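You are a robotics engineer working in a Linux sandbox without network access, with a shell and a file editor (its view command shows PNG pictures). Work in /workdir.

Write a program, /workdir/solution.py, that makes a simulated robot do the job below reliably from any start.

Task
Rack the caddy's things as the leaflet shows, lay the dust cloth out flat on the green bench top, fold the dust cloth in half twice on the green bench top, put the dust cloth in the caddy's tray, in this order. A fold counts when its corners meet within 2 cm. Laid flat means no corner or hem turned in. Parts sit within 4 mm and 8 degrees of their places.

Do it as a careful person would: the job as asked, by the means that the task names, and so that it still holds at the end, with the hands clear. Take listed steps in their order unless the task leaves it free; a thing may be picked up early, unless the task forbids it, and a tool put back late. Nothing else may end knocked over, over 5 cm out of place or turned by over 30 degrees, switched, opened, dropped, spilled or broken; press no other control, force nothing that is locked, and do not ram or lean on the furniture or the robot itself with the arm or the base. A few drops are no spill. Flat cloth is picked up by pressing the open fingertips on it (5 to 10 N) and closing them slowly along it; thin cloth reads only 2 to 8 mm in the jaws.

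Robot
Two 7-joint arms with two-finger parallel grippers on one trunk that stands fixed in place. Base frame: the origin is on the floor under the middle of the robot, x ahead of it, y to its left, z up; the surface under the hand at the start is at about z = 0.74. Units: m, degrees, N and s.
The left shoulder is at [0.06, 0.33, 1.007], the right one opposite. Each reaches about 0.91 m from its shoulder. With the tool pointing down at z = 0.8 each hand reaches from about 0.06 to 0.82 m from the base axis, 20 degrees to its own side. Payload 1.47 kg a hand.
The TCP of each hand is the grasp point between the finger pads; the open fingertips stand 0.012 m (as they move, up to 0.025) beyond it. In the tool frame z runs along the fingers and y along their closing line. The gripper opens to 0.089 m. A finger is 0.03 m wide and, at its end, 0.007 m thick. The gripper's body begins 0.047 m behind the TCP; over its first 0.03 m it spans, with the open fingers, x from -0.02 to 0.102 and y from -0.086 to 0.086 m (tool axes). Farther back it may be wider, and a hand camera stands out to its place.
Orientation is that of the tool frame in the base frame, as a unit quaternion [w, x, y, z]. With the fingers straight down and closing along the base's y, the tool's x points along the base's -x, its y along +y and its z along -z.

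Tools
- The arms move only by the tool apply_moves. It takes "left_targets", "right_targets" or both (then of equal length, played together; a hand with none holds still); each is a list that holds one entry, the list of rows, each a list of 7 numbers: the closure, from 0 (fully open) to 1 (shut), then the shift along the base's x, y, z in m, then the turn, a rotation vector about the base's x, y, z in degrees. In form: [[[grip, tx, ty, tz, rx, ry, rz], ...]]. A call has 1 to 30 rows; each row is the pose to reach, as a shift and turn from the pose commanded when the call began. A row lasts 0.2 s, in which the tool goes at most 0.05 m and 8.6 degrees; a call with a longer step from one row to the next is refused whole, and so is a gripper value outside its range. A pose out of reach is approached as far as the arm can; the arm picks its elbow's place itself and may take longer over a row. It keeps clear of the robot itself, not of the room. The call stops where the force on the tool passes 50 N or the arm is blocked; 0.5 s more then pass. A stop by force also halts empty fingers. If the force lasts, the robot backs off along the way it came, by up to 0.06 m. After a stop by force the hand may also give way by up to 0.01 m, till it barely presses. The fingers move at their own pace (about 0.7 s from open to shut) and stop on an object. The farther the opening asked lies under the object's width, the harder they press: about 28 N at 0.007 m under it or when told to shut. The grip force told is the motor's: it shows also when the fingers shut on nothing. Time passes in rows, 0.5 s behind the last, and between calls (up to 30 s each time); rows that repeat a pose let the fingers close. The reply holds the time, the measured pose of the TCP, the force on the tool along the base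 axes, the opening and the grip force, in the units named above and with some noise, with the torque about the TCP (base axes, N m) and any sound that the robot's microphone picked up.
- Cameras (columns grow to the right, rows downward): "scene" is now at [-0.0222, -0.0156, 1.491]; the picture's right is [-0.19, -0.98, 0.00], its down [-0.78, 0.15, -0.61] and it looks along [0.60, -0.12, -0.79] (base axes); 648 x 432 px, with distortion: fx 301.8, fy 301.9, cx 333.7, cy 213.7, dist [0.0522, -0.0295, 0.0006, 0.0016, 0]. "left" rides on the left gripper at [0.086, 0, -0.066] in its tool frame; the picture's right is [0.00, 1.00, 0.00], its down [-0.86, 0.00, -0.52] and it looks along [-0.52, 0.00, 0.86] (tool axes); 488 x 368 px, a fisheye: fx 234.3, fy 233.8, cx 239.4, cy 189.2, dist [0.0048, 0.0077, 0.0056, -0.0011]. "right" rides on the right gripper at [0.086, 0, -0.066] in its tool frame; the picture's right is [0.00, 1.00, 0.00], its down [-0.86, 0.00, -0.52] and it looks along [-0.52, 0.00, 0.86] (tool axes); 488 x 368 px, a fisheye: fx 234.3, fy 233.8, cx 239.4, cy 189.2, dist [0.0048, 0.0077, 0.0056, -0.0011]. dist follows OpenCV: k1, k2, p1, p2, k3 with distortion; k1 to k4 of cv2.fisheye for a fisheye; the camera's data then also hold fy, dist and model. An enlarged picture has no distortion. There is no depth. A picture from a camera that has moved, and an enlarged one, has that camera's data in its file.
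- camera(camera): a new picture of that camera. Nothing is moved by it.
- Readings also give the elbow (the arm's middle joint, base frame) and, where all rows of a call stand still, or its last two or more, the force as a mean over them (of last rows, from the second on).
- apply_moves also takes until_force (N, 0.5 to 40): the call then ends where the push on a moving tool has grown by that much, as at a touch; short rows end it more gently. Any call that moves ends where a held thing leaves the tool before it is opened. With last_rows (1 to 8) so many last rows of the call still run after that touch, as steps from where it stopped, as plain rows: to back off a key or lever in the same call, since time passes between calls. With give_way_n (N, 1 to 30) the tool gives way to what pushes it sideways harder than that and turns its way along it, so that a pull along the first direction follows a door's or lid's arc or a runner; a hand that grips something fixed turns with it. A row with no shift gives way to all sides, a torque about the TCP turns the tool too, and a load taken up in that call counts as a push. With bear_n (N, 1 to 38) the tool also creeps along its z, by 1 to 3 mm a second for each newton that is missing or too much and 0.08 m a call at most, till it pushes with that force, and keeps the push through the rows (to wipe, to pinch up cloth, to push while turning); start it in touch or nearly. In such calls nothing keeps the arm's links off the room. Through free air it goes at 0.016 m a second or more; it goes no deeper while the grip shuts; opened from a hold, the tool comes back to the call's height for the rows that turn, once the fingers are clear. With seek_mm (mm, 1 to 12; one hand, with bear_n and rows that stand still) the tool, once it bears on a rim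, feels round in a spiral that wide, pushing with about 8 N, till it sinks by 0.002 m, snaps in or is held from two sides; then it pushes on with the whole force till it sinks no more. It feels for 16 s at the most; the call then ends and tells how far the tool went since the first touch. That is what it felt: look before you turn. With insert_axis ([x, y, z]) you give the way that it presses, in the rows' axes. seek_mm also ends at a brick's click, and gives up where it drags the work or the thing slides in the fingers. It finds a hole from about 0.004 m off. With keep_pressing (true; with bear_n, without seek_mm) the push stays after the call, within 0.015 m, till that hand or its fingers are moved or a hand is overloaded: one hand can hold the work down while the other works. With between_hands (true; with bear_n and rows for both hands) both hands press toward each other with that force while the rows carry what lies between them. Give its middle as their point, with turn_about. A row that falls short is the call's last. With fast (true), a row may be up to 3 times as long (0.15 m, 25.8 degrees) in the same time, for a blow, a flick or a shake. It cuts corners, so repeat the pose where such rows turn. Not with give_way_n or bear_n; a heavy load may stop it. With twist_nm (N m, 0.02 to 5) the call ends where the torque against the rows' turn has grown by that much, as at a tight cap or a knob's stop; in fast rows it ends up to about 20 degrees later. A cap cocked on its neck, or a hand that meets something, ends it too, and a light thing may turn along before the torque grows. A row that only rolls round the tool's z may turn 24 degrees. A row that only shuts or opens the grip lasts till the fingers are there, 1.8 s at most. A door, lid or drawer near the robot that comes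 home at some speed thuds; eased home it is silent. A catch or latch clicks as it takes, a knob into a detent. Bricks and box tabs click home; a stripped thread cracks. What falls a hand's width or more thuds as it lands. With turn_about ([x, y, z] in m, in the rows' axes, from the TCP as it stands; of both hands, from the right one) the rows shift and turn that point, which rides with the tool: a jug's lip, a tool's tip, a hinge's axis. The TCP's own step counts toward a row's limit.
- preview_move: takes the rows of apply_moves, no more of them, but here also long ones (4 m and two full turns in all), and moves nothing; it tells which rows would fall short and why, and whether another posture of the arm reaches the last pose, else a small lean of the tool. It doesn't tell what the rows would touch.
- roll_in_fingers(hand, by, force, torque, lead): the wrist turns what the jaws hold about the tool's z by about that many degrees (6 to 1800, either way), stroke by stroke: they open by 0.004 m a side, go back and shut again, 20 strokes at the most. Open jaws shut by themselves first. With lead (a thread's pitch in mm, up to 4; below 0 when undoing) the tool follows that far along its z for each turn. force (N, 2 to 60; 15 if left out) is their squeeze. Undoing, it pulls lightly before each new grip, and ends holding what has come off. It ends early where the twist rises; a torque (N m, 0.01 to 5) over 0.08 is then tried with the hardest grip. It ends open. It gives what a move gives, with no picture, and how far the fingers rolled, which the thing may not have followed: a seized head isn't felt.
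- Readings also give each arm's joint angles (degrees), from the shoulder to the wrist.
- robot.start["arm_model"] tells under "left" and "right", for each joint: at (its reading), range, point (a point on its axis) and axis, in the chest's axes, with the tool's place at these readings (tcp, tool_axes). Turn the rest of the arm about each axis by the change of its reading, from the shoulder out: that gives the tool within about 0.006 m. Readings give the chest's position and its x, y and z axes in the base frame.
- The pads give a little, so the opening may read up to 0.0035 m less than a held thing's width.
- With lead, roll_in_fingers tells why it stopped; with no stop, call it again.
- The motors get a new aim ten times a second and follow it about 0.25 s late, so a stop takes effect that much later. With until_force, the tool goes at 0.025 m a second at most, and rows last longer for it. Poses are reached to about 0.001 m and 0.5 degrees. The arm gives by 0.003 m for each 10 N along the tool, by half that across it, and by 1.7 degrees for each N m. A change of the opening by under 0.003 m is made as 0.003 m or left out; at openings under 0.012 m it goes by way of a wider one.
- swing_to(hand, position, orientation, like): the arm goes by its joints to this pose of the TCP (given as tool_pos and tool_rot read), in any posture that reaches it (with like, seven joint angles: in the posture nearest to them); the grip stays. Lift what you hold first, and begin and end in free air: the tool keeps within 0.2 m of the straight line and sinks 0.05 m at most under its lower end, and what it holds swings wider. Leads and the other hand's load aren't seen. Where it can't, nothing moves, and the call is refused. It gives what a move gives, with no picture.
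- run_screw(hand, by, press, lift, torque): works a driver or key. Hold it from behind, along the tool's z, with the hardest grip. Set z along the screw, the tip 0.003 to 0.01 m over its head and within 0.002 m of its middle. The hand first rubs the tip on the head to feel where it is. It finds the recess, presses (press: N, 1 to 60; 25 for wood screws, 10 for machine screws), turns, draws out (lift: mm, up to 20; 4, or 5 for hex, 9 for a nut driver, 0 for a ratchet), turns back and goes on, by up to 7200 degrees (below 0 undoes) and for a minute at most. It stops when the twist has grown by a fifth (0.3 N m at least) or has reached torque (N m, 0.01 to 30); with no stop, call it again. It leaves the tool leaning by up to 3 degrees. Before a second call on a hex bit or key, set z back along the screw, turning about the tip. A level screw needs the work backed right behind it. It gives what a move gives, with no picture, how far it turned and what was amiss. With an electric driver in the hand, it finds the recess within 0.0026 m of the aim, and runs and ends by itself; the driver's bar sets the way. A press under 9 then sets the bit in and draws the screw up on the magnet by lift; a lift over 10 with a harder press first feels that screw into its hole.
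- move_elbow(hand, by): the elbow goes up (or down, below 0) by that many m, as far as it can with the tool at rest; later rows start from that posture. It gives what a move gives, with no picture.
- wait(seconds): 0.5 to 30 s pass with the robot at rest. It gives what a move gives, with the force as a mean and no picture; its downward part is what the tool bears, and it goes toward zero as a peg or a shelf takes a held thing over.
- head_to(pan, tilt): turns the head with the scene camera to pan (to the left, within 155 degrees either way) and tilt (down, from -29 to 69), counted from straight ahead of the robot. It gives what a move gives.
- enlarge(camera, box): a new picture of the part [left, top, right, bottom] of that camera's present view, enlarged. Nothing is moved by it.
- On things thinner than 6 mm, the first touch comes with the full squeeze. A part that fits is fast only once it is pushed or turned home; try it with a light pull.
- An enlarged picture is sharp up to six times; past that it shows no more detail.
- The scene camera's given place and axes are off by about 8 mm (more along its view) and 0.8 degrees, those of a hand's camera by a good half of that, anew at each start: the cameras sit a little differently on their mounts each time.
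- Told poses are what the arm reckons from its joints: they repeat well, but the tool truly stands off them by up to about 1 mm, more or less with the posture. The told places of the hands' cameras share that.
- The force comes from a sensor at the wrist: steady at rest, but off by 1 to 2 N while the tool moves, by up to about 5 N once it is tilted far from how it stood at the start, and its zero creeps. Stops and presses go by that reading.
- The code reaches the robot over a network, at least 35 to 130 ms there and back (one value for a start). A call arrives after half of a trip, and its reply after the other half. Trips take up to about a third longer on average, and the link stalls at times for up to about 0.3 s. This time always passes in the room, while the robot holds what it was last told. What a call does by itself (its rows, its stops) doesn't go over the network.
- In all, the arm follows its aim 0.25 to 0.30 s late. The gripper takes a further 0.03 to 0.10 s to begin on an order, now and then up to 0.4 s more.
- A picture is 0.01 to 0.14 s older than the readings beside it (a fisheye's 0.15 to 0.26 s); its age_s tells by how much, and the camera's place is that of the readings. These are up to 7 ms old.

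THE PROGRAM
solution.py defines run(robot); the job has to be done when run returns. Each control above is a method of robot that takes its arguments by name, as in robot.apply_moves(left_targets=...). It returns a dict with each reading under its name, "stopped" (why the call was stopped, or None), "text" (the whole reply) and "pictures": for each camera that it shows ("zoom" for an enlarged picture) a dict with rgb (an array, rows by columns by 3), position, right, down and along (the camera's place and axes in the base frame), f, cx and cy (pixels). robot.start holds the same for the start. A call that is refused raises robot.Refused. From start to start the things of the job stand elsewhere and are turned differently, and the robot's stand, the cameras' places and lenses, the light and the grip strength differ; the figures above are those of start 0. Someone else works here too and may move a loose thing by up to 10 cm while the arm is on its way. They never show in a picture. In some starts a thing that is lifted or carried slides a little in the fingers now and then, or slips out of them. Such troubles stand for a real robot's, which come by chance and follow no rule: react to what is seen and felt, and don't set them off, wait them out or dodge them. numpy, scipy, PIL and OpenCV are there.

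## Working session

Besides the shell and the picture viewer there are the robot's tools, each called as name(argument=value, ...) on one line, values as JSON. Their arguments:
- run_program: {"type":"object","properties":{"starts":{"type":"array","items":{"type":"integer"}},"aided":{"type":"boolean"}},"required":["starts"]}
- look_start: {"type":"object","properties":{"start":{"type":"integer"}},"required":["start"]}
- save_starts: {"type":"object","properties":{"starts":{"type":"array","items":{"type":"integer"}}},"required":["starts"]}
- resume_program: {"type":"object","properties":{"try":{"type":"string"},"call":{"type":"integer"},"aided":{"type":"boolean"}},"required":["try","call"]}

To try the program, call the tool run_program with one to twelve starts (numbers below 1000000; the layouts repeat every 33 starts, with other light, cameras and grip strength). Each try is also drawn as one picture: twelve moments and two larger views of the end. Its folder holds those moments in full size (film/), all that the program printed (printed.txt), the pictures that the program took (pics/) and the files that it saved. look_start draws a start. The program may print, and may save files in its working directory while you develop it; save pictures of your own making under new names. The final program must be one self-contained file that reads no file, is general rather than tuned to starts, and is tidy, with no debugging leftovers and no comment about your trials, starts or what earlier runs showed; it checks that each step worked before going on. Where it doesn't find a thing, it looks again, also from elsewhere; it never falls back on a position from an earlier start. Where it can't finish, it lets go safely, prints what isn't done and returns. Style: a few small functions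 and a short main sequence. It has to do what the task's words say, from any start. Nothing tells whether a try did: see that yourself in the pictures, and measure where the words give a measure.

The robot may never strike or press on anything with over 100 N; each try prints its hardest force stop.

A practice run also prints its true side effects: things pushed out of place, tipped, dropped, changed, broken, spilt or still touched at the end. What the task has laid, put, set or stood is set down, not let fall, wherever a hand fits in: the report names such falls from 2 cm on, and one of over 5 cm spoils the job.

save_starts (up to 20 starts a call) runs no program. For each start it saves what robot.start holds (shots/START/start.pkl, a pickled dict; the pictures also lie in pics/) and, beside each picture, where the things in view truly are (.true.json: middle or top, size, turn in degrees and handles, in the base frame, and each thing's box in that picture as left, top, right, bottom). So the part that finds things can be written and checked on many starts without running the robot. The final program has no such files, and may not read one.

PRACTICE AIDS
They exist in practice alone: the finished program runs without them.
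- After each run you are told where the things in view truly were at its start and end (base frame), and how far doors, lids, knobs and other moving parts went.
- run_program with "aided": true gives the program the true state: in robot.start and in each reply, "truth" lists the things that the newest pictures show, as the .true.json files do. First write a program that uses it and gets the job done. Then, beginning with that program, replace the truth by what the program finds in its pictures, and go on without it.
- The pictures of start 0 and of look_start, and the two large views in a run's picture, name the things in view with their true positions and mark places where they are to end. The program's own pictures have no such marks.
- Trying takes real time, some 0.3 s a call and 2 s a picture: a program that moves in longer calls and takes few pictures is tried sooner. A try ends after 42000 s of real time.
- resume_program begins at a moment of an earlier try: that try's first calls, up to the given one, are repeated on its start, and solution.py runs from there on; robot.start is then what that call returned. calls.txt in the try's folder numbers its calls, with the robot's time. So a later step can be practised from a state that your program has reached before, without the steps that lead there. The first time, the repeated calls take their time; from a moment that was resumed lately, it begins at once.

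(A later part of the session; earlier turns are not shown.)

```bash
cd /workdir; cat dev/src/e_*.py dev/src/f_*.py
```

```text
# --------------------------------------------------------- seeing the cloth

CLOTH = 0.34  # its side
CLOTH_COLOUR = (170, 102, 32)
AWAY, LEFT = np.eye(2)
NEAR, FAR = -1, 1


class Outline:
    """The cloth's outline on the plane z: its area, its corners and the rectangle of its sides.

    Wood in the shade is nearly as orange, so the window (centre, half, yaw) should leave the caddy out.
    """

    def __init__(self, view, centre, half, z, yaw=0.0):
        points = placed(grid(0, half, 0.001), np.r_[centre, yaw])
        mask = likeness(cv2.GaussianBlur(view.plan(points, z), (0, 0), 1.0), CLOTH_COLOUR, 0.42) > 0.5
        mask = cv2.morphologyEx(mask.astype(np.uint8), cv2.MORPH_OPEN, np.ones((5, 5)))
        mask = cv2.morphologyEx(mask, cv2.MORPH_CLOSE, np.ones((15, 15)))
        contour = max(cv2.findContours(mask, cv2.RETR_EXTERNAL, cv2.CHAIN_APPROX_NONE)[0], key=cv2.contourArea, default=None)
        self.area = 0 if contour is None else cv2.contourArea(contour) * 1e-6
        if self.area < 0.1 * CLOTH ** 2:
            raise Failed("the cloth was not found")
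        self.rim = points[contour[:, 0, 1], contour[:, 0, 0]]
        middle, _, angle = cv2.minAreaRect(np.float32(1000 * self.rim))
        box = np.r_[np.array(middle) / 1000, wrap(angle, 0, 90)]
        local = turned(self.rim - box[:2], -box[2])
        central = abs(local) < 0.7 * local.max(axis=0)
        sides = np.array([[np.median(local[central[:, 1 - k] & (sign * local[:, k] > 0), k]) for k in (0, 1)] for sign in (-1, 1)])
        self.centre, self.yaw, self.size = placed(sides.mean(axis=0), box), box[2], sides[1] - sides[0]

    def point(self, away, left):
        return placed((away, left), np.r_[self.centre, self.yaw])

    def corner(self, end, side):
        return self.rim[np.argmax(self.rim @ turned((end, 1.3 * side), self.yaw))]

    def near_side(self, y):
        return np.median([self.rim[abs(self.rim[:, 1] - y - step) < 0.002, 0].min() for step in (-0.01, 0, 0.01)])

    def dent(self):
        """How far the worst corner or hem falls short of the spread cloth's."""
        local = abs(turned(self.rim - self.centre, -self.yaw))
        corners = [distance(self.rim, self.point(end * CLOTH / 2, side * CLOTH / 2)).min() for end in (-1, 1) for side in (-1, 1)]
        return max(CLOTH / 2 - local.max(axis=1).min(), *corners, *(CLOTH - self.size))


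def bench_edge(view, y):
    """Where the bench's green top begins."""
    points = grid((0.45, y), (0.27, 0.2), 0.001)
    rgb = view.plan(points, BENCH_Z)
    green = np.percentile(rgb @ [-1, 2, -1] / (rgb.sum(axis=2) + 1), 60, axis=0) > 0.09
    first = np.flatnonzero(np.convolve(green, np.ones(20), "valid") == 20)
    if not first.size:
        raise Failed("the bench was not found")
    return points[0, first[0], 0] + 0.006


def nearest_obstacle(view, zone):
    """The nearest point where the bare bench ends behind the zone."""
    points = grid((zone.edge + 0.35, zone.y), (0.1, CLOTH / 2 + 0.015), 0.002)
    covered = likeness(cv2.GaussianBlur(view.plan(points, BENCH_Z), (0, 0), 1.0), BENCH_COLOUR, 0.19) < 0.5
    covered = cv2.erode(covered.astype(np.uint8), np.ones((13, 3), np.uint8), anchor=(0, 6))
    covered[:, -1] = 1
    row = covered.argmax(axis=1).argmin()
    return points[row, covered[row].argmax()]


# -------------------------------------------------------- handling the cloth

HEM_GRIP = 0.026  # how much of a hem the fingers take when it juts over the bench's edge
INSET = 0.03  # from the folded cloth's corners to the hold on its hems
FLAP = 0.021  # from a pinch's middle to the hem beside it
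ELBOW_OUT = {"left": [35, 50, 30, 100, -85, 55, -147],  # postures in which a hand can lean far over at the edge
             "right": [-10, 40, 60, 140, -118, 66, 52]}
VIEW_BOX = [60, 40, 420, 280]


class Zone(NamedTuple):
    """The free part of the bench: its near edge and its middle."""
    edge: float
    y: float


def finger_end(width):
    """How far the fingers stand beyond the TCP at this opening."""
    return np.interp(width, [0, 0.035, 0.05, 0.07, OPEN], [TIP, TIP, 0.0228, 0.0184, 0.012])


def with_width(pose, width, still):
    """The pose at another opening, with the finger on the side still staying where it is."""
    _, closing, fingers = pose.rotation.as_matrix().T
    shift = (closing * np.sign(closing[:2] @ still) * (pose.width - width) / 2
             + fingers * (finger_end(pose.width) - finger_end(width)))
    return pose.moved(shift[:2], shift[2]).but(width=width)


def poses(rig, hands=SIDE):
    return {hand: rig.pose(hand) for hand in hands}


def check_cloth_held(rig, hands):
    if any(map(rig.empty, hands)):
        raise Failed("the cloth is not in the fingers")


def withdraw(rig):
    """Takes both hands up and apart."""
    rig.move({hand: in_reach(hand, pose.moved(0.03 * SIDE[hand] * LEFT).but(z=max(pose.z, 0.87))) for hand, pose in poses(rig).items()})
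    rig.swing("left", Pose(0.4, 0.45, 1.0, 0))
    rig.swing("right", Pose(0.45, -0.2, 1.02, 0))
    rig.move({hand: pose.but(width=OPEN) for hand, pose in poses(rig).items()})


def set_down(rig):
    """Lowers whatever the hands hold till it touches, and lets it go."""
    loaded = poses(rig, [hand for hand in SIDE if rig.presses(hand) and not rig.empty(hand)])
    if loaded:
        rig.move({hand: in_reach(hand, pose.but(z=min(pose.z, BENCH_Z + 0.012))) for hand, pose in loaded.items()}, until_force=3)
    for hand in SIDE:
        rig.let_go(hand, min(rig.gap(hand) + 0.015, OPEN), HOVER_Z)


def look_down(rig, xy, yaw=0.0, hand="right"):
    pose = Pose(*xy - 0.045 * unit(yaw), 1.045, yaw, *12 * unit(yaw))
    too_far = distance(pose.xy, SHOULDER[hand][:2]) - 0.82
    rig.move({hand: in_reach(hand, pose.moved(-max(too_far, 0) * unit(yaw)), unit(yaw))}, rest=1)
    return rig.view(hand, VIEW_BOX)


def find_heap(rig, edge):
    return Outline(rig.view("scene"), (edge + 0.26, 0.2), (0.25, 0.45), 0.76)


def see_cloth(rig, zone):
    withdraw(rig)
    middle = np.array([zone.edge + CLOTH / 2, zone.y])
    return Outline(look_down(rig, middle), middle, CLOTH / 2 + 0.04, BENCH_Z + 0.002)


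def see_strip(rig, zone):
    """Looks at the cloth after its first fold, with the left hand."""
    pose = rig.pose("left")
    rig.move({"left": in_reach("left", pose.moved(0.03 * LEFT, 0.08))})
    view = look_down(rig, np.array([zone.edge + 0.04, zone.y + 0.12]), hand="left")
    strip = Outline(view, (zone.edge + 0.08, zone.y + 0.02), (0.14, 0.2), BENCH_Z + 0.004)
    if strip.size[0] > CLOTH / 2 + 0.02:
        raise Failed("the hems of the first fold do not meet")
    return strip


def see_packet(rig, zone):
    """Looks at the cloth after its second fold."""
    middle = np.array([zone.edge + 0.05, zone.y + CLOTH / 4])
    packet = Outline(look_down(rig, middle), middle, 0.2, BENCH_Z + 0.005)
    if packet.size.max() > CLOTH / 2 + 0.02:
        raise Failed("the hems of the second fold do not meet")
    return packet


def pressing(hand, xy, z, yaw, width, lean=0):
    """A pose with both fingertips on the plane z, turned from yaw no more than reaching it takes."""
    for turn in range(0, 40, 4):
        way = unit(wrap(yaw + SIDE[hand] * turn, bearing(hand, xy), 180))
        pose = in_reach(hand, Pose(*xy, z, yaw + SIDE[hand] * turn, *lean * way, width), way, headroom=0.06)
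        tilt = np.hypot(pose.lean_x, pose.lean_y)
        if tilt < 47 and reaches(hand, pose.moved(up=0.06)):
            return pose.moved(up=0.015 * np.sin(np.radians(tilt)))
    raise Failed("the cloth is out of reach")


def touch_down(rig, holds, gap):
    rig.move({hand: [in_reach(hand, hold.but(z=0.88)), hold.moved(up=0.04), hold.moved(up=gap)] for hand, hold in holds.items()})
    for hand, hold in holds.items():
        if not rig.move({hand: hold.moved(up=-0.012)}, step=0.005, until_force=3):
            raise Failed("the fingers felt nothing under them")


def pinch(rig, holds, gap):
    """Pinches the cloth up with these hands, wider and harder with one that missed it."""
    for force in (8, 9, 10):
        touch_down(rig, holds, gap)
        rig.move(poses(rig, holds), rest=3, bear_n=force)
        rig.move({hand: [pose.but(width=pose.width / 2), pose.but(width=0)] for hand, pose in poses(rig, holds).items()},
                 rest=4, bear_n=force)
        rig.move({hand: pose.moved(up=0.03) for hand, pose in poses(rig, holds).items()}, step=0.015)
        holds = {hand: hold.but(width=hold.width + 0.008) for hand, hold in holds.items() if rig.empty(hand)}
        if not holds:
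            return
    raise Failed("the cloth could not be pinched up")


def push_back_leaflet(rig, zone):
    """Nudges the leaflet's stand back where it leaves the cloth no room."""
    for _ in range(3):
        foot = nearest_obstacle(look_down(rig, np.array([zone.edge + CLOTH / 2, zone.y])), zone)
        if foot[0] > zone.edge + CLOTH + 0.017:
            return
        start = in_reach("right", Pose(*foot - 0.035 * AWAY, BENCH_Z + 0.008, 90, 30, 0, 0), AWAY, 0.06)
        end = in_reach("right", start.but(x=zone.edge + CLOTH + 0.01), AWAY)
        rig.move({"right": [start.moved(-0.04 * AWAY, 0.1), start]})
        rig.move({"right": end}, until_force=15)
        rig.move({"right": start.moved(-0.04 * AWAY, 0.1)})


def pinch_corners(rig, xy):
    """Pinches up the two near corners of the cloth that lies about xy."""
    heap = Outline(look_down(rig, xy, bearing("right", xy)), xy, 0.25, 0.75)
    holds = {hand: pressing(hand, heap.corner(NEAR, side) + turned((0.029, -side * inset), heap.yaw), 0.7465, heap.yaw + 92, 0.045, lean)
             for (hand, side), inset, lean in zip(SIDE.items(), (0.01, 0.02), (0, 30))}
    for hand in ("right", "left"):
        rig.swing(hand, in_reach(hand, holds[hand].but(z=0.9)))
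    pinch(rig, holds, gap=0.03)


def hang_and_lay(rig, zone):
    """Hangs the cloth taut from its held corners and lays it toward the robot.

    The hands open beyond the bench's edge, where the pinched hem can spring out.
    """
    start = poses(rig)
    span = start["left"].xy - start["right"].xy
    middle, half, askew = start["right"].xy + span / 2, distance(span, 0) / 2 - 0.004, wrap(heading(span) - 90)

    def pair(xy, z, half, askew=0.0):
        return {hand: in_reach(hand, Pose(*xy + SIDE[hand] * half * unit(90 + askew), z, 90 * round(pose.yaw / 90) + askew, width=0))
                for hand, pose in start.items()}

    def follow(pairs, **options):
        rig.move({hand: [pair[hand] for pair in pairs] for hand in SIDE}, **options)

    free = np.array([0.52, zone.y + 0.01])  # the right hand holds farther from its side than the left one
    rig.move({hand: in_reach(hand, pose.but(z=0.93)) for hand, pose in start.items()}, step=0.035)
    follow([pair(0.7 * middle + 0.3 * free, 1.09, half, 0.6 * askew), pair(free, 1.1, half)], step=0.04)
    check_cloth_held(rig, SIDE)
    follow([pair(free, 1.1, CLOTH / 2)], step=0.005, until_force=2)
    half = distance(rig.pose("left").xy, rig.pose("right").xy) / 2 - 0.003
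    way = [pair(np.array([zone.edge + x, free[1]]), z, half) for x, z in ((0.3, 1.06), (0.25, 1.005), (0.02, 0.775), (-0.03, 0.75))]
    follow(way[:1], step=0.035, rest=1)
    follow(way[1:], step=0.025)
    check_cloth_held(rig, SIDE)
    rig.move({hand: pose.but(width=0.05) for hand, pose in poses(rig).items()}, rest=1)
    rig.move({hand: pose.moved(-0.01 * AWAY, 0.06) for hand, pose in poses(rig).items()}, step=0.02)


def draw(rig, ends, shifts):
    """Presses a fingertip of each of these hands on the cloth and draws it along by its shift, to its end."""
    touch_down(rig, {hand: end.moved(-shifts[hand]) for hand, end in ends.items()}, 0.015)
    rig.move(poses(rig, ends), rest=2, bear_n=5)
    rig.move({hand: pose.moved(shifts[hand]) for hand, pose in poses(rig, ends).items()}, step=0.008, bear_n=5)


def draw_in(rig, zone):
    """Draws the laid cloth by its far corners till it is all on the bench; gives its outline."""
    places = {hand: np.array([zone.edge + CLOTH + 0.006, zone.y + side * (CLOTH / 2 - 0.002)]) for hand, side in SIDE.items()}
    ends = {hand: in_reach(hand, Pose(*places[hand] - (0.024, side * 0.028), BENCH_Z + 0.004, -90 * side, 10, 0, 0), AWAY, 0.06)
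            for hand, side in SIDE.items()}
    for drawn in range(3):
        outline = see_cloth(rig, zone)
        shifts = {hand: places[hand] - outline.corner(FAR, side) for hand, side in SIDE.items()}
        if drawn == 2 or distance(list(shifts.values()), 0).max() < 0.012:
            return outline
        draw(rig, ends, shifts)


def spread_cloth(rig, zone):
    """Lays the cloth out flat; gives its outline."""
    for _ in range(3):
        with suppress(Failed):
            pinch_corners(rig, find_heap(rig, zone.edge).centre)
            hang_and_lay(rig, zone)
            outline = draw_in(rig, zone)
            if outline.dent() < 0.016:
                return outline
        set_down(rig)
        withdraw(rig)
        rig.park("left")
    raise Failed("the cloth would not lie flat")


def fold_once(rig, zone, outline):
    """Lifts the cloth by its middle line and lays it away from the robot, the right corners jutting over the edge.

    The right hand keeps hold of the crease. Gives the frame of the middle of the hems.
    """
    width = 0.05
    middles = {hand: (outline.corner(NEAR, side) + outline.corner(FAR, side)) / 2 - 0.002 * AWAY for hand, side in SIDE.items()}
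    way = heading(middles["left"] - middles["right"])
    pinch(rig, {hand: pressing(hand, middles[hand] - side * FLAP * unit(way), BENCH_Z + 0.002, way + 90 * (side + 1), width)
                for hand, side in SIDE.items()}, gap=0.012)
    start, hang = poses(rig), (CLOTH - width) / 2
    half = distance(start["left"].xy, start["right"].xy) / 2
    askew = -7

    def pair(x, z, yaw):
        return {hand: in_reach(hand, Pose(*placed((0, side * half), (zone.edge + x - 0.007, zone.y, yaw)), BENCH_Z + z, yaw - 90 * side, width=0))
                for hand, side in SIDE.items()}

    rig.move({hand: in_reach(hand, pose.but(z=BENCH_Z + hang + 0.025)) for hand, pose in start.items()}, step=0.02)
    rig.move(pair(-0.025, hang + 0.02, 0), step=0.025, rest=1)
    way = [pair(*key) for key in ((-0.022, hang - 0.03, 0), (0.03, hang - 0.045, 0), (hang - 0.045, 0.04, askew), (hang, 0.012, askew))]
    rig.move({hand: [step[hand] for step in way] for hand in SIDE}, step=0.02)
    check_cloth_held(rig, SIDE)
    free_crease(rig, "left")
    return np.r_[placed((-hang - 0.003, 0), (zone.edge + hang - 0.007, zone.y, askew)), askew]


def free_crease(rig, hand):
    """Lets a pinched crease go and strokes it down."""
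    rig.move({hand: rig.pose(hand).but(width=0.024)}, rest=1)
    pose = rig.pose(hand)
    rig.move({hand: [in_reach(hand, pose.moved(x * AWAY, z)) for x, z in ((0, 0.008), (0.03, 0.012), (0.03, 0.06))]}, step=0.012)


def grip_hem(rig, hand, zone, y):
    """Comes up under the hems that jut over the edge and shuts on their faces."""
    other_arm = SHOULDER[hand][:2] * (1, -1)
    room = zone.edge - max(0.135, other_arm[0] + 0.034 + np.sqrt(max(0.125 ** 2 - (y - other_arm[1]) ** 2, 0)))
    lean = np.degrees(np.arcsin(np.clip(room / 0.27, 0.47, 0.77)))  # the wrist has to miss the robot's table and other arm
    hold = Pose(zone.edge - 0.004, y, BENCH_Z + np.interp(lean, (28, 50), (0.008, 0.002)), 90, lean, 0, 0)
    wide = with_width(hold, 0.085, -AWAY)
    rig.swing(hand, wide.moved((-0.02, 0.03 * SIDE[hand]), 0.1), ELBOW_OUT[hand])
    rig.move({hand: [wide.moved(x * AWAY, z) for x, z in ((-0.03, 0.07), (-0.03, -0.02), (-0.018, -0.042), (-0.002, -0.042))]}, step=0.02)
    arc = ((-0.002, -0.032), (-0.008, -0.022), (-0.009, -0.013), (-0.003, -0.007), (0, -0.002), (0, 0))
    rig.move({hand: [wide.moved(x * AWAY, z) for x, z in arc]}, step=0.005)
    rig.move({hand: [with_width(hold, width, -AWAY) for width in np.linspace(0.075, 0, 7)]}, rest=2)
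    check_cloth_held(rig, [hand])


def free_hem(rig, hand, back):
    """Opens the upper finger and draws the lower one out from under the hems."""
    opened = with_width(rig.pose(hand), 0.03, back)
    rig.move({hand: opened}, rest=1)
    rig.move({hand: [opened.moved(0.015 * back), opened.moved(0.03 * back, 0.02), opened.moved(0.035 * back, 0.06)]}, step=0.01)


def fold_again(rig, zone, strip):
    """Turns the right half of the strip over onto its left half, by its hems and its crease."""
    way = strip[2]
    see_strip(rig, zone)
    grip_hem(rig, "left", zone, placed((0, FLAP - CLOTH / 2), strip)[1])
    near, far = rig.pose("left"), rig.pose("right").but(lean_x=0, lean_y=0)

    def mirrored(xy, spring):
        return placed(turned(xy - strip[:2], -way) * (1, -1) + spring, strip)

    near_goal = Pose(*mirrored(near.xy, (0.006, 0.002)), BENCH_Z + 0.016, 270 + 2 * way, *min(near.lean_x, 38) * unit(2 * way), 0)
    far_goal = Pose(*mirrored(far.xy, (0, -0.006)), BENCH_Z + 0.016, far.yaw - 180, width=0)

    def between(start, goal, share, z, turn):
        pose = Pose(*np.add(start, share * np.subtract(goal, start)))
        return pose.but(z=BENCH_Z + z, yaw=start.yaw + turn * (goal.yaw - start.yaw))

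    arch = ((0.02, 0.025, 0.08), (0.1, 0.06, 0.3), (0.25, 0.1, 0.45), (0.5, 0.115, 0.5), (0.6, 0.11, 0.7), (0.75, 0.09, 0.9), (0.9, 0.05, 1), (0.97, 0.026, 1), (1, 0.016, 1))
    for part in (arch[:4], arch[4:]):
        rig.move({"left": [between(near, near_goal, *key) for key in part],
                  "right": [in_reach("right", between(far, far_goal, *key).moved(-0.012 * np.sin(np.pi * key[2]) * unit(way), -0.015 * np.sin(np.pi * key[2]) * (key[0] >= 0.25))) for key in part]}, step=0.02, roll=True)
    check_cloth_held(rig, SIDE)
    free_crease(rig, "right")
    free_hem(rig, "left", -unit(way))


def draw_to_edge(rig, zone):
    """Draws the folded cloth along till its corners jut over the edge; gives the y of a hold on them."""
    for _ in range(3):
        packet = see_packet(rig, zone)
        y = packet.corner(NEAR, 1)[1] - INSET
        jut = zone.edge - packet.near_side(y)
        if jut > HEM_GRIP - 0.005:
            return y
        end = in_reach("right", Pose(zone.edge + 0.022, y - 0.015, BENCH_Z + 0.008, 90, 10, 0, 0), AWAY, 0.06)
        draw(rig, {"right": end}, {"right": (jut - HEM_GRIP) * AWAY})
        rig.move({"right": rig.pose("right").moved(up=0.04)}, step=0.015)
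    raise Failed("the folded cloth would not slide to the edge")


def lift_packet(rig, zone, y):
    """Takes the folded cloth by its four corners."""
    grip_hem(rig, "right", zone, y)
    hold = rig.pose("right")
    rig.move({"right": [in_reach("right", hold.moved((x, y), z).but(lean_x=min(lean, hold.lean_x))) for x, y, z, lean in
                        ((0.01, 0, 0.04, 50), (0.06, -0.03, 0.13, 35), (0.1, -0.06, 0.23, 20), (0.06, -0.06, 0.35, 15))]}, step=0.02)
    check_cloth_held(rig, ["right"])


def lay_packet(rig, caddy):
    """Lays the hanging packet in the middle of the caddy's tray, with the rack not behind the hand."""
    yaw = min(wrap(caddy[2] + np.array([0, 90, 180]), bearing("right", caddy[:2])), key=lambda yaw: abs(yaw - bearing("right", caddy[:2]) + 25))

    def pose(x, y, z, lean):
        return in_reach("right", Pose(*placed((x, y + CLOTH / 4 - INSET), np.r_[caddy[:2], yaw]), TRAY_Z + z, yaw + 90, *lean * unit(yaw), 0))

    rig.move({"right": [pose(0.05, -0.06, 0.345, 15), pose(0.075, -0.065, 0.22, 15)]}, step=0.025, rest=1)
    way = ((0.075, -0.065, 0.175, 15), (0.045, -0.052, 0.15, 17), (-0.005, -0.025, 0.1, 20), (-0.035, 0.002, 0.05, 25), (-0.046, 0.004, 0.028, 27), (-0.052, -0.006, 0.012, 28))
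    rig.move({"right": [pose(*key) for key in way]}, step=0.015)
    check_cloth_held(rig, ["right"])
    opened = with_width(rig.pose("right"), 0.03, unit(yaw))
    rig.move({"right": opened}, rest=1)
    rig.move({"right": [opened.moved(-0.008 * unit(yaw), 0.015), *(in_reach("right", opened.moved(-0.02 * unit(yaw), z)) for z in (0.06, 0.16))]}, step=0.01)
```

```bash
cd /workdir; cat dev/src/g_*.py; cat dev/debug.py; cat dev/m_029.py; cat dev/m_drop.py; cat dev/ed.py
```

```text
# ------------------------------------------------------------------ the job

def clear_zone(rig, survey, edge):
    """Makes room for the spread cloth between its heap and the caddy; gives that zone and the new survey."""
    caddy_limit = placed(CADDY_CORNERS, survey.frame)[:, 1].max() + CLOTH / 2 + 0.05
    y = min(find_heap(rig, edge).rim[:, 1].min() - CLOTH / 2 - 0.045, np.clip(caddy_limit, -0.05, 0))
    survey = slide_caddy(rig, survey, survey.frame[:2] - max(caddy_limit - y, 0) * LEFT)
    zone = Zone(bench_edge(look_down(rig, np.array([edge + 0.15, y])), y), y)
    push_back_leaflet(rig, zone)
    return zone, survey


def fold_twice(rig, zone, outline):
    """Folds the spread cloth; gives the outline of the packet."""
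    fold_again(rig, zone, fold_once(rig, zone, outline))
    withdraw(rig)
    return see_packet(rig, zone)


def stow_packet(rig, zone, survey):
    """Lays the folded cloth in the caddy's tray; gives the survey made before."""
    survey = survey_caddy(rig, survey.frame, survey.racked)
    lift_packet(rig, zone, draw_to_edge(rig, zone))
    lay_packet(rig, survey.frame)
    tray = survey.frame[:2]
    laid = Outline(look_down(rig, tray, bearing("right", tray)), tray, 0.105, TRAY_Z + 0.005, survey.frame[2])
    if laid.area < 0.15 * CLOTH ** 2:
        raise Failed("the cloth does not lie in the tray")
    return survey


def do_job(rig):
    """Does the steps one after another, pausing after each."""
    rig.park("left")
    rig.call("head_to", pan=0, tilt=50)
    survey = survey_caddy(rig, calibrate(rig, find_caddy(rig)))
    home, edge = survey.frame[:2], bench_edge(rig.view("scene"), 0)
    survey = rack_things(rig, survey, edge)
    yield
    zone, survey = clear_zone(rig, survey, edge)
    outline = spread_cloth(rig, zone)
    yield
    fold_twice(rig, zone, outline)
    yield
    survey = stow_packet(rig, zone, survey)
    yield
    slide_caddy(rig, survey, home)
    yield


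def run(robot):
    rig = Rig(robot)
    to_do = ["rack the things", "lay the cloth flat", "fold it twice", "put it in the tray", "slide the caddy back"]
    try:
        for _ in do_job(rig):
            to_do.pop(0)
    except Exception as failure:
        print(f"Stopped, because {failure}. Not done: {', '.join(to_do)}.")
        with suppress(Failed):
            set_down(rig)
    for hand in SIDE:
        with suppress(Failed):
            rig.park(hand)


import os,sys
np.set_printoptions(suppress=True,precision=4,linewidth=200)
START=int('0'+''.join(c for c in os.getcwd().split('start')[-1].split('_')[0] if c.isdigit()))
X0=[0]; SCORES=[]
def note(*a): print(*[round(float(x),4) if isinstance(x,(float,np.floating)) else x for x in a])
def _log(s,tag='',hands=('right',)):
    r=s.readings; print(f"{tag} t={r['t']}",*[f"{h[0]}:{np.round(s.pose(h)[:3],4).tolist()} {np.round(s.pose(h)[3:6]).tolist()} F{r[h+'_contact_force']} T{r[h+'_torque']} w{r[h+'_gripper_width']} g{r[h+'_grip_force']}" for h in hands],r.get('sound',''))
def _true(s,n): return [t for t in s.readings.get('truth',[]) if t['name']==n]
def _items(s): return [t for t in s.readings.get('truth',[]) if any(w in t['name'] for w in('pot','tape','sleeve','sponge')) and 'goal' not in t['name']]
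def _audit(s,sv):
    print('survey t',s.readings['t'],'racked',len(sv.racked),'loose',len(sv.loose),sv.frame)
    T=_true(s,"caddy's tray")
    if T:
        f=np.r_[T[0]['top'][:2],T[0]['yaw']]; print('  cerr',((sv.frame-f)[:2]*1000).round(1),round(wrap(sv.frame[2]-f[2]),1),'items',' '.join(f"{t['name'][:2]}{tuple(int(round(x)) for x in turned(t['centre'][:2]-f[:2],-f[2])*1000)}".replace(' ','')+(f"T{t['tilt']}z{round((t['centre'][2]-.746)*1000)}" if t['tilt']>3 else "") for t in sorted(_items(s),key=lambda t:t['name'])))
        for th,sp in sv.loose.items():
            c=[t for t in _items(s) if all(w in t['name'] for w in th.name.split())]
            e=min([distance(t['centre'][:2],sp[:2]) for t in c],default=9)
            if e>0.006: print('NOTE WRONG',th.name,round(e,4))
def _corners(s,tag):
    T=_true(s,'dust cloth')
    if T:
        C=np.array(T[0]['own_corners']); x0=X0[0]
        print(' ',tag,'true',((C-[x0,0,.74])*1000).round().astype(int).tolist(),'top',T[0]['top_z'],'open',T[0]['lies_open'],'spread',round(1000*max(distance(a[:2],b[:2]) for a in C for b in C)))
def _seen(s,o):
    print('seen t',s.readings['t'],'c',((o.centre-[X0[0],0])*1000).round(),'size',(o.size*1000).round(),'yaw',round(o.yaw,1),'area',round(o.area/CLOTH**2,3),'dent',round(o.dent()*1000)); _corners(s,'')
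def _tray(s,tag):
    T=_true(s,'dust cloth'); K=_true(s,"caddy's tray")
    if T and K:
        C=np.array(T[0]['own_corners']); L=np.c_[turned(C[:,:2]-K[0]['top'][:2],-K[0]['yaw']),C[:,2]-.746]
        print(tag,'t',s.readings['t'],'true',(L*1000).round().astype(int).tolist(),'top',T[0]['top_z'],'open',T[0]['lies_open'],'spread',round(1000*max(distance(a,b) for a in C for b in C)))
def after(name,owner=None):
    def deco(hook):
        old=getattr(owner,name) if owner else globals()[name]
        def wrapped(*a,**k):
            try: r=old(*a,**k)
            except Failed as e:
                if not hasattr(e,'told'): e.told=1; print('FAILED in',name,e)
                raise
            hook(r,*a,**k); return r
        setattr(owner,name,wrapped) if owner else globals().__setitem__(name,wrapped)
    return deco
RIG=[0]
@after('__init__',Rig)
def _(r,s,robot):
    RIG[0]=s
    if '/runs/' in os.getcwd(): sys.stdout=open('log.txt','w',buffering=1)
    note('VARIANT',globals().get('VARIANT',0)); T=_true(s,'green bench top'); X0[0]=T[0]['top'][0]-.32 if T else 0
@after('call',Rig)
def _(r,s,tool,**k):
    if r.get('stopped') and 'as much as' not in r['stopped']: print('STOPPED',r['stopped'][:120])
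@after('move',Rig)
def _(r,s,paths,*a,**k):
    if not k.get('until_force') and not k.get('bear_n'):
        for h,p in paths.items():
            p=Pose(*np.atleast_2d(p)[-1]); q=s.pose(h); e=distance(p[:3],q[:3]); t=np.degrees((p.rotation*q.rotation.inv()).magnitude())
            if e>0.008 or t>2: print('SHORT',h,sys._getframe(2).f_code.co_name,np.round(p,3),round(e,3),round(t),s.readings[h+'_joint angles'])
@after('__init__',Survey)
def _(r,sv,*a): _audit(RIG[0],sv)
@after('calibrate')
def _(r,s,g): note('mount',s.mounts['right']*1000)
@after('take')
def _(r,s,thing,sv): _log(s,f'take {thing.name} {r}')
@after('insert')
def _(r,s,thing,seat): _log(s,'insert ok' if r else 'PUT BACK' if s.holds('right',thing.width) else 'LOST')
@after('rack_things')
def _(r,s,sv,e): note('RACKED',s.readings['t'])
@after('clear_zone')
def _(r,s,sv,e): note('zone',*r[0],'true',X0[0])
@after('nearest_obstacle')
def _(r,v,z): note('nudged' if r[0]<=z.edge+CLOTH+.017 else 'foot',r-[X0[0],0])
@after('pinch')
def _(r,s,holds,gap): _log(s,'pinched',holds)
@after('hang_and_lay')
def _(r,s,z): note('taut')
@after('see_cloth')
def _(r,s,z): _seen(s,r)
@after('spread_cloth')
def _(r,s,z): note('FLAT')
@after('see_strip')
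def _(r,s,z): note('strip',np.r_[r.centre-[X0[0],0],r.yaw],'size',(r.size*1000).round(),'corners',*(((r.corner(NEAR,k)-[X0[0],0])*1000).round() for k in (1,-1))); _corners(s,'peek')
@after('grip_hem')
def _(r,s,hand,z,y): _log(s,'hem',[hand])
@after('see_packet')
def _(r,s,z): _seen(s,r)
@after('fold_twice')
def _(r,s,z,o): note('FOLD2')
@after('draw_to_edge')
def _(r,s,z): note('PUSHED')
@after('stow_packet')
def _(r,s,z,sv): _tray(s,'INTRAY')
@after('set_down')
def _(r,s): note('NOTE set down')
_run=run
def run(robot):
    _run(robot); s=RIG[0]; s.view('scene'); _tray(s,'HOME')
def peek(s,xy,r,z=0.76):
    if not hasattr(s,'head'): s.head=s.view('scene')
    X=np.r_[xy,z]; u,v=s.head.pixels(X); k=302*r/distance(X,s.head.position)
    s.call('enlarge',camera='scene',box=[int(max(0,u-1.5*k)),int(max(0,v-k)),int(min(648,u+1.5*k)),int(min(432,v+k))]); _corners(s,'peek')

def closeup(s,xy,r):
    u,v=s.view('right').pixels(np.r_[xy,.745]); u=np.clip(u,r,488-r); v=np.clip(v,r,368-r)
    with suppress(Failed): s.call('enlarge',camera='right',box=[int(u-r),int(v-r),int(u+r),int(v+r)])
@after('fold_twice')
def _(r,s,z,o): closeup(s,r.centre,70)
@after('stow_packet')
def _(r,s,z,sv): closeup(s,r.frame[:2],80)

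STARTS=[58,79,84,21,60,63,64,71,73,74,75,76]
K=STARTS.index(START) if START in STARTS else int(os.environ.get('K',0))
ARCH,REL=K%2,K//2%2
VARIANT=f'{"AB"[ARCH]}{REL}'
def fold_again(rig, zone, strip):
    way = strip[2]
    see_strip(rig, zone)
    grip_hem(rig, "left", zone, placed((0, FLAP - CLOTH / 2), strip)[1])
    near, far = rig.pose("left"), rig.pose("right").but(lean_x=0, lean_y=0)

    def mirrored(xy, spring):
        return placed(turned(xy - strip[:2], -way) * (1, -1) + spring, strip)

    near_goal = Pose(*mirrored(near.xy, (0.006, 0.001)), BENCH_Z + 0.016, 270 + 2 * way, *min(near.lean_x, 38) * unit(2 * way), 0)
    far_goal = Pose(*mirrored(far.xy, (0, -0.006)), BENCH_Z + 0.016, far.yaw - 180, width=0)

    def between(start, goal, share, z, turn):
        pose = Pose(*np.add(start, share * np.subtract(goal, start)))
        return pose.but(z=BENCH_Z + z, yaw=start.yaw + turn * (goal.yaw - start.yaw))

    arch = ((0.02, 0.025, 0.08), (0.1, 0.06, 0.3), (0.25, 0.1, 0.45)) + (
        ((0.5, 0.12, 0.5), (0.75, 0.088, 0.58), (0.9, 0.048, 0.75), (0.97, 0.024, 0.95), (1, 0.016, 1)),
        ((0.5, 0.115, 0.5), (0.6, 0.11, 0.7), (0.75, 0.09, 0.9), (0.9, 0.05, 1), (0.97, 0.026, 1), (1, 0.016, 1)))[ARCH]
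    for part in (arch[:4], arch[4:]):
        rig.move({"left": [between(near, near_goal, *key) for key in part],
                  "right": [in_reach("right", between(far, far_goal, *key).moved(-0.012 * np.sin(np.pi * key[2]) * unit(way), -0.015 * np.sin(np.pi * key[2]) * (key[0] >= .25))) for key in part]}, step=0.02, roll=True)
    peek(rig,(zone.edge+.08,zone.y+.07),.13)
    check_cloth_held(rig, SIDE)
    free_crease(rig, "right")
    free_hem(rig, "left", -unit(way))

_lay=lay_packet
def lay_packet(rig, caddy):
    if not REL: return _lay(rig,caddy)
    yaw = min(wrap(caddy[2] + np.array([0, 90, 180]), bearing("right", caddy[:2])), key=lambda yaw: abs(yaw - bearing("right", caddy[:2]) + 25))

    def pose(x, y, z, lean):
        return in_reach("right", Pose(*placed((x, y + CLOTH / 4 - INSET), np.r_[caddy[:2], yaw]), TRAY_Z + z, yaw + 90, *lean * unit(yaw), 0))

    rig.move({"right": [pose(0.05, -0.06, 0.345, 15), pose(0.075, -0.065, 0.22, 15)]}, step=0.025, rest=1)
    way = ((0.075, -0.065, 0.175, 15), (0.045, -0.052, 0.15, 17), (-0.005, -0.025, 0.1, 20), (-0.035, 0.002, 0.05, 20), (-0.05, 0.004, 0.028, 16), (-0.058, -0.004, 0.016, 12))
    rig.move({"right": [pose(*key) for key in way]}, step=0.015)
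    rig.move({"right": pose(-0.058, -0.004, 0.004, 12)}, step=0.004, until_force=2)
    _log(rig,'laid')
    check_cloth_held(rig, ["right"])
    opened = with_width(rig.pose("right"), 0.03, unit(yaw))
    rig.move({"right": opened}, rest=2)
    rig.move({"right": [opened.moved(-0.004 * unit(yaw), 0.015), *(in_reach("right", opened.moved(-0.012 * unit(yaw), z)) for z in (0.06, 0.16))]}, step=0.01)

RNG=np.random.default_rng(START+int(os.environ.get('SEED',0))); DROPPED=set(); ARM=[None]
_carry=carry; _mv=Rig.move
def carry(rig,thing,end,survey):
    if thing not in DROPPED and RNG.random()<PDROP: ARM[0]=thing; DROPPED.add(thing)
    _carry(rig,thing,end,survey)
def mv(s,paths,*a,**k):
    if ARM[0] is None: return _mv(s,paths,*a,**k)
    thing,ARM[0]=ARM[0],None; P=np.array([s.pose('right'),*paths['right']])
    rows=np.vstack([np.linspace(p,q,int(np.ceil(max(1,distance(p[:3],q[:3])/.025,abs(p[3]-q[3])/8)))+1)[1:] for p,q in zip(P,P[1:])])
    n=RNG.integers(1,len(rows)+1); rows=np.vstack([rows,rows[-1:],rows[-1:]]); rows[n:,6]=thing.width+.004
    print('DROP',thing.name,n,'of',len(rows)-2,'foot',round((rows[n-1,2]+GRIP_DEPTH-thing.height-TRAY_Z)*1000))
    return _mv(s,{'right':rows},step=.04,turn=8.4)
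Rig.move=mv; PDROP=.6
@after('make_room')
def _(r,s,t,h,o): note('NOTE made room')
def do_job(rig):
    rig.park("left"); rig.call("head_to", pan=0, tilt=50)
    survey = survey_caddy(rig, calibrate(rig, find_caddy(rig)))
    rack_things(rig, survey, bench_edge(rig.view("scene"), 0))
    yield
def sub(f,a,b,n=1):
    f='/workdir/dev/'+(f if '.' in f else {'a':'src/a_base','b':'src/b_vision','c':'src/c_caddy','d':'src/d_rack','e':'src/e_sight','f':'src/f_cloth','g':'src/g_job'}[f]+'.py')
    s=open(f).read(); assert s.count(a)>=1,(f,a); open(f,'w').write(s.replace(a,b,n))
def func(f,name,new):
    import re
    f='/workdir/dev/src/'+{'a':'a_base','b':'b_vision','c':'c_caddy','d':'d_rack','e':'e_sight','f':'f_cloth','g':'g_job'}[f]+'.py'
    s=open(f).read(); m=re.search(r'^def '+name+r'\(.*?(?=^\n\n|\Z)',s,re.S|re.M); assert m,name
    open(f,'w').write(s[:m.start()]+new.lstrip('\n')+s[m.end():])
```

```bash
cd /workdir; dev/py st8.py 027 028 029 2>&1 | tail -50
```

```text
027/2 0 S 3,7 3,4 F 0,-1 : 3,7 -9,-5 11,0 =17 | I -75,79 : 2,10 -6,9 7,-4 =11 z [1 2 4 6] H11
027/66 0 S 1,12 0,3 F -3,-1 : 1,12 5,1 9,6 =16 | I -102,74 : -5,7 5,4 8,8 =19 z [1 3 3 5] H19
027/67 0 S 3,8 0,2 F -1,0 : 3,8 -2,1 4,6 =9
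027/69 0 S 3,9 -1,2 F -5,-1 : 2,9 1,-2 6,10 =14 | I -93,67 : 1,14 4,5 3,10 =17 z [1 2 3 6] H17
027/72 0 S 1,11 3,4 F -3,3 : 1,11 -5,1 8,-3 =14 | I -82,80 : -2,9 -5,0 7,-4 =15 z [1 3 4 7] H15
027/108 1 S 3,13 -2,5 F -2,5 : 3,13 -4,-4 4,1 =19 | I -77,71 : 2,12 -4,-4 2,5 =17 z [ 9  7  7 12] H17
027/109 1 S 6,10 3,6 F -3,2 : 5,10 -7,0 9,2 =16 | I -72,73 : 7,9 -3,2 13,11 =17 z [13 11 14 14] H17
027/111 1 S 2,9 1,4 F -3,1 : 2,8 -7,4 6,-1 =10 | I -81,77 : 2,8 -7,7 3,-5 =10 z [1 3 4 6] H11
027/131 1 S 1,9 1,0 F -5,-1 : 1,9 -3,-2 9,10 =14 | I -81,69 : -2,8 -1,6 8,8 =16 z [1 3 3 5] H14
027/41 1 S 2,9 1,3 F -11,0 : 3,10 -9,-1 5,1 =17 | I -73,79 : 1,7 -3,10 -4,-16 =18 z [1 3 2 9] H17
027/44 1 S 0,10 0,2 F -4,0 : 0,10 0,3 9,8 =15 | I -81,66 : -3,9 4,8 6,10 =21 z [1 3 3 2] H21
0 F 5 [ 2.   9.4 -2.  -0.8  7.6  3.8 14.1] [0.9 1.9 4.8 2.4 2.4 4.7 2.7]
0 I 4 [-1.  10.  -0.5  4.5  6.2  2.5 15.5] [2.7 2.5 5.  3.2 1.9 6.5 3. ]
1 F 6 [ 2.3 10.  -5.   0.   7.   3.5 15.1] [1.6 1.5 3.  2.8 2.1 4.  2.7]
1 I 6 [ 1.2  8.8 -2.3  4.8  4.7  2.2 16.4] [3.2 1.6 3.3 4.6 5.3 9.7 3.2]
```

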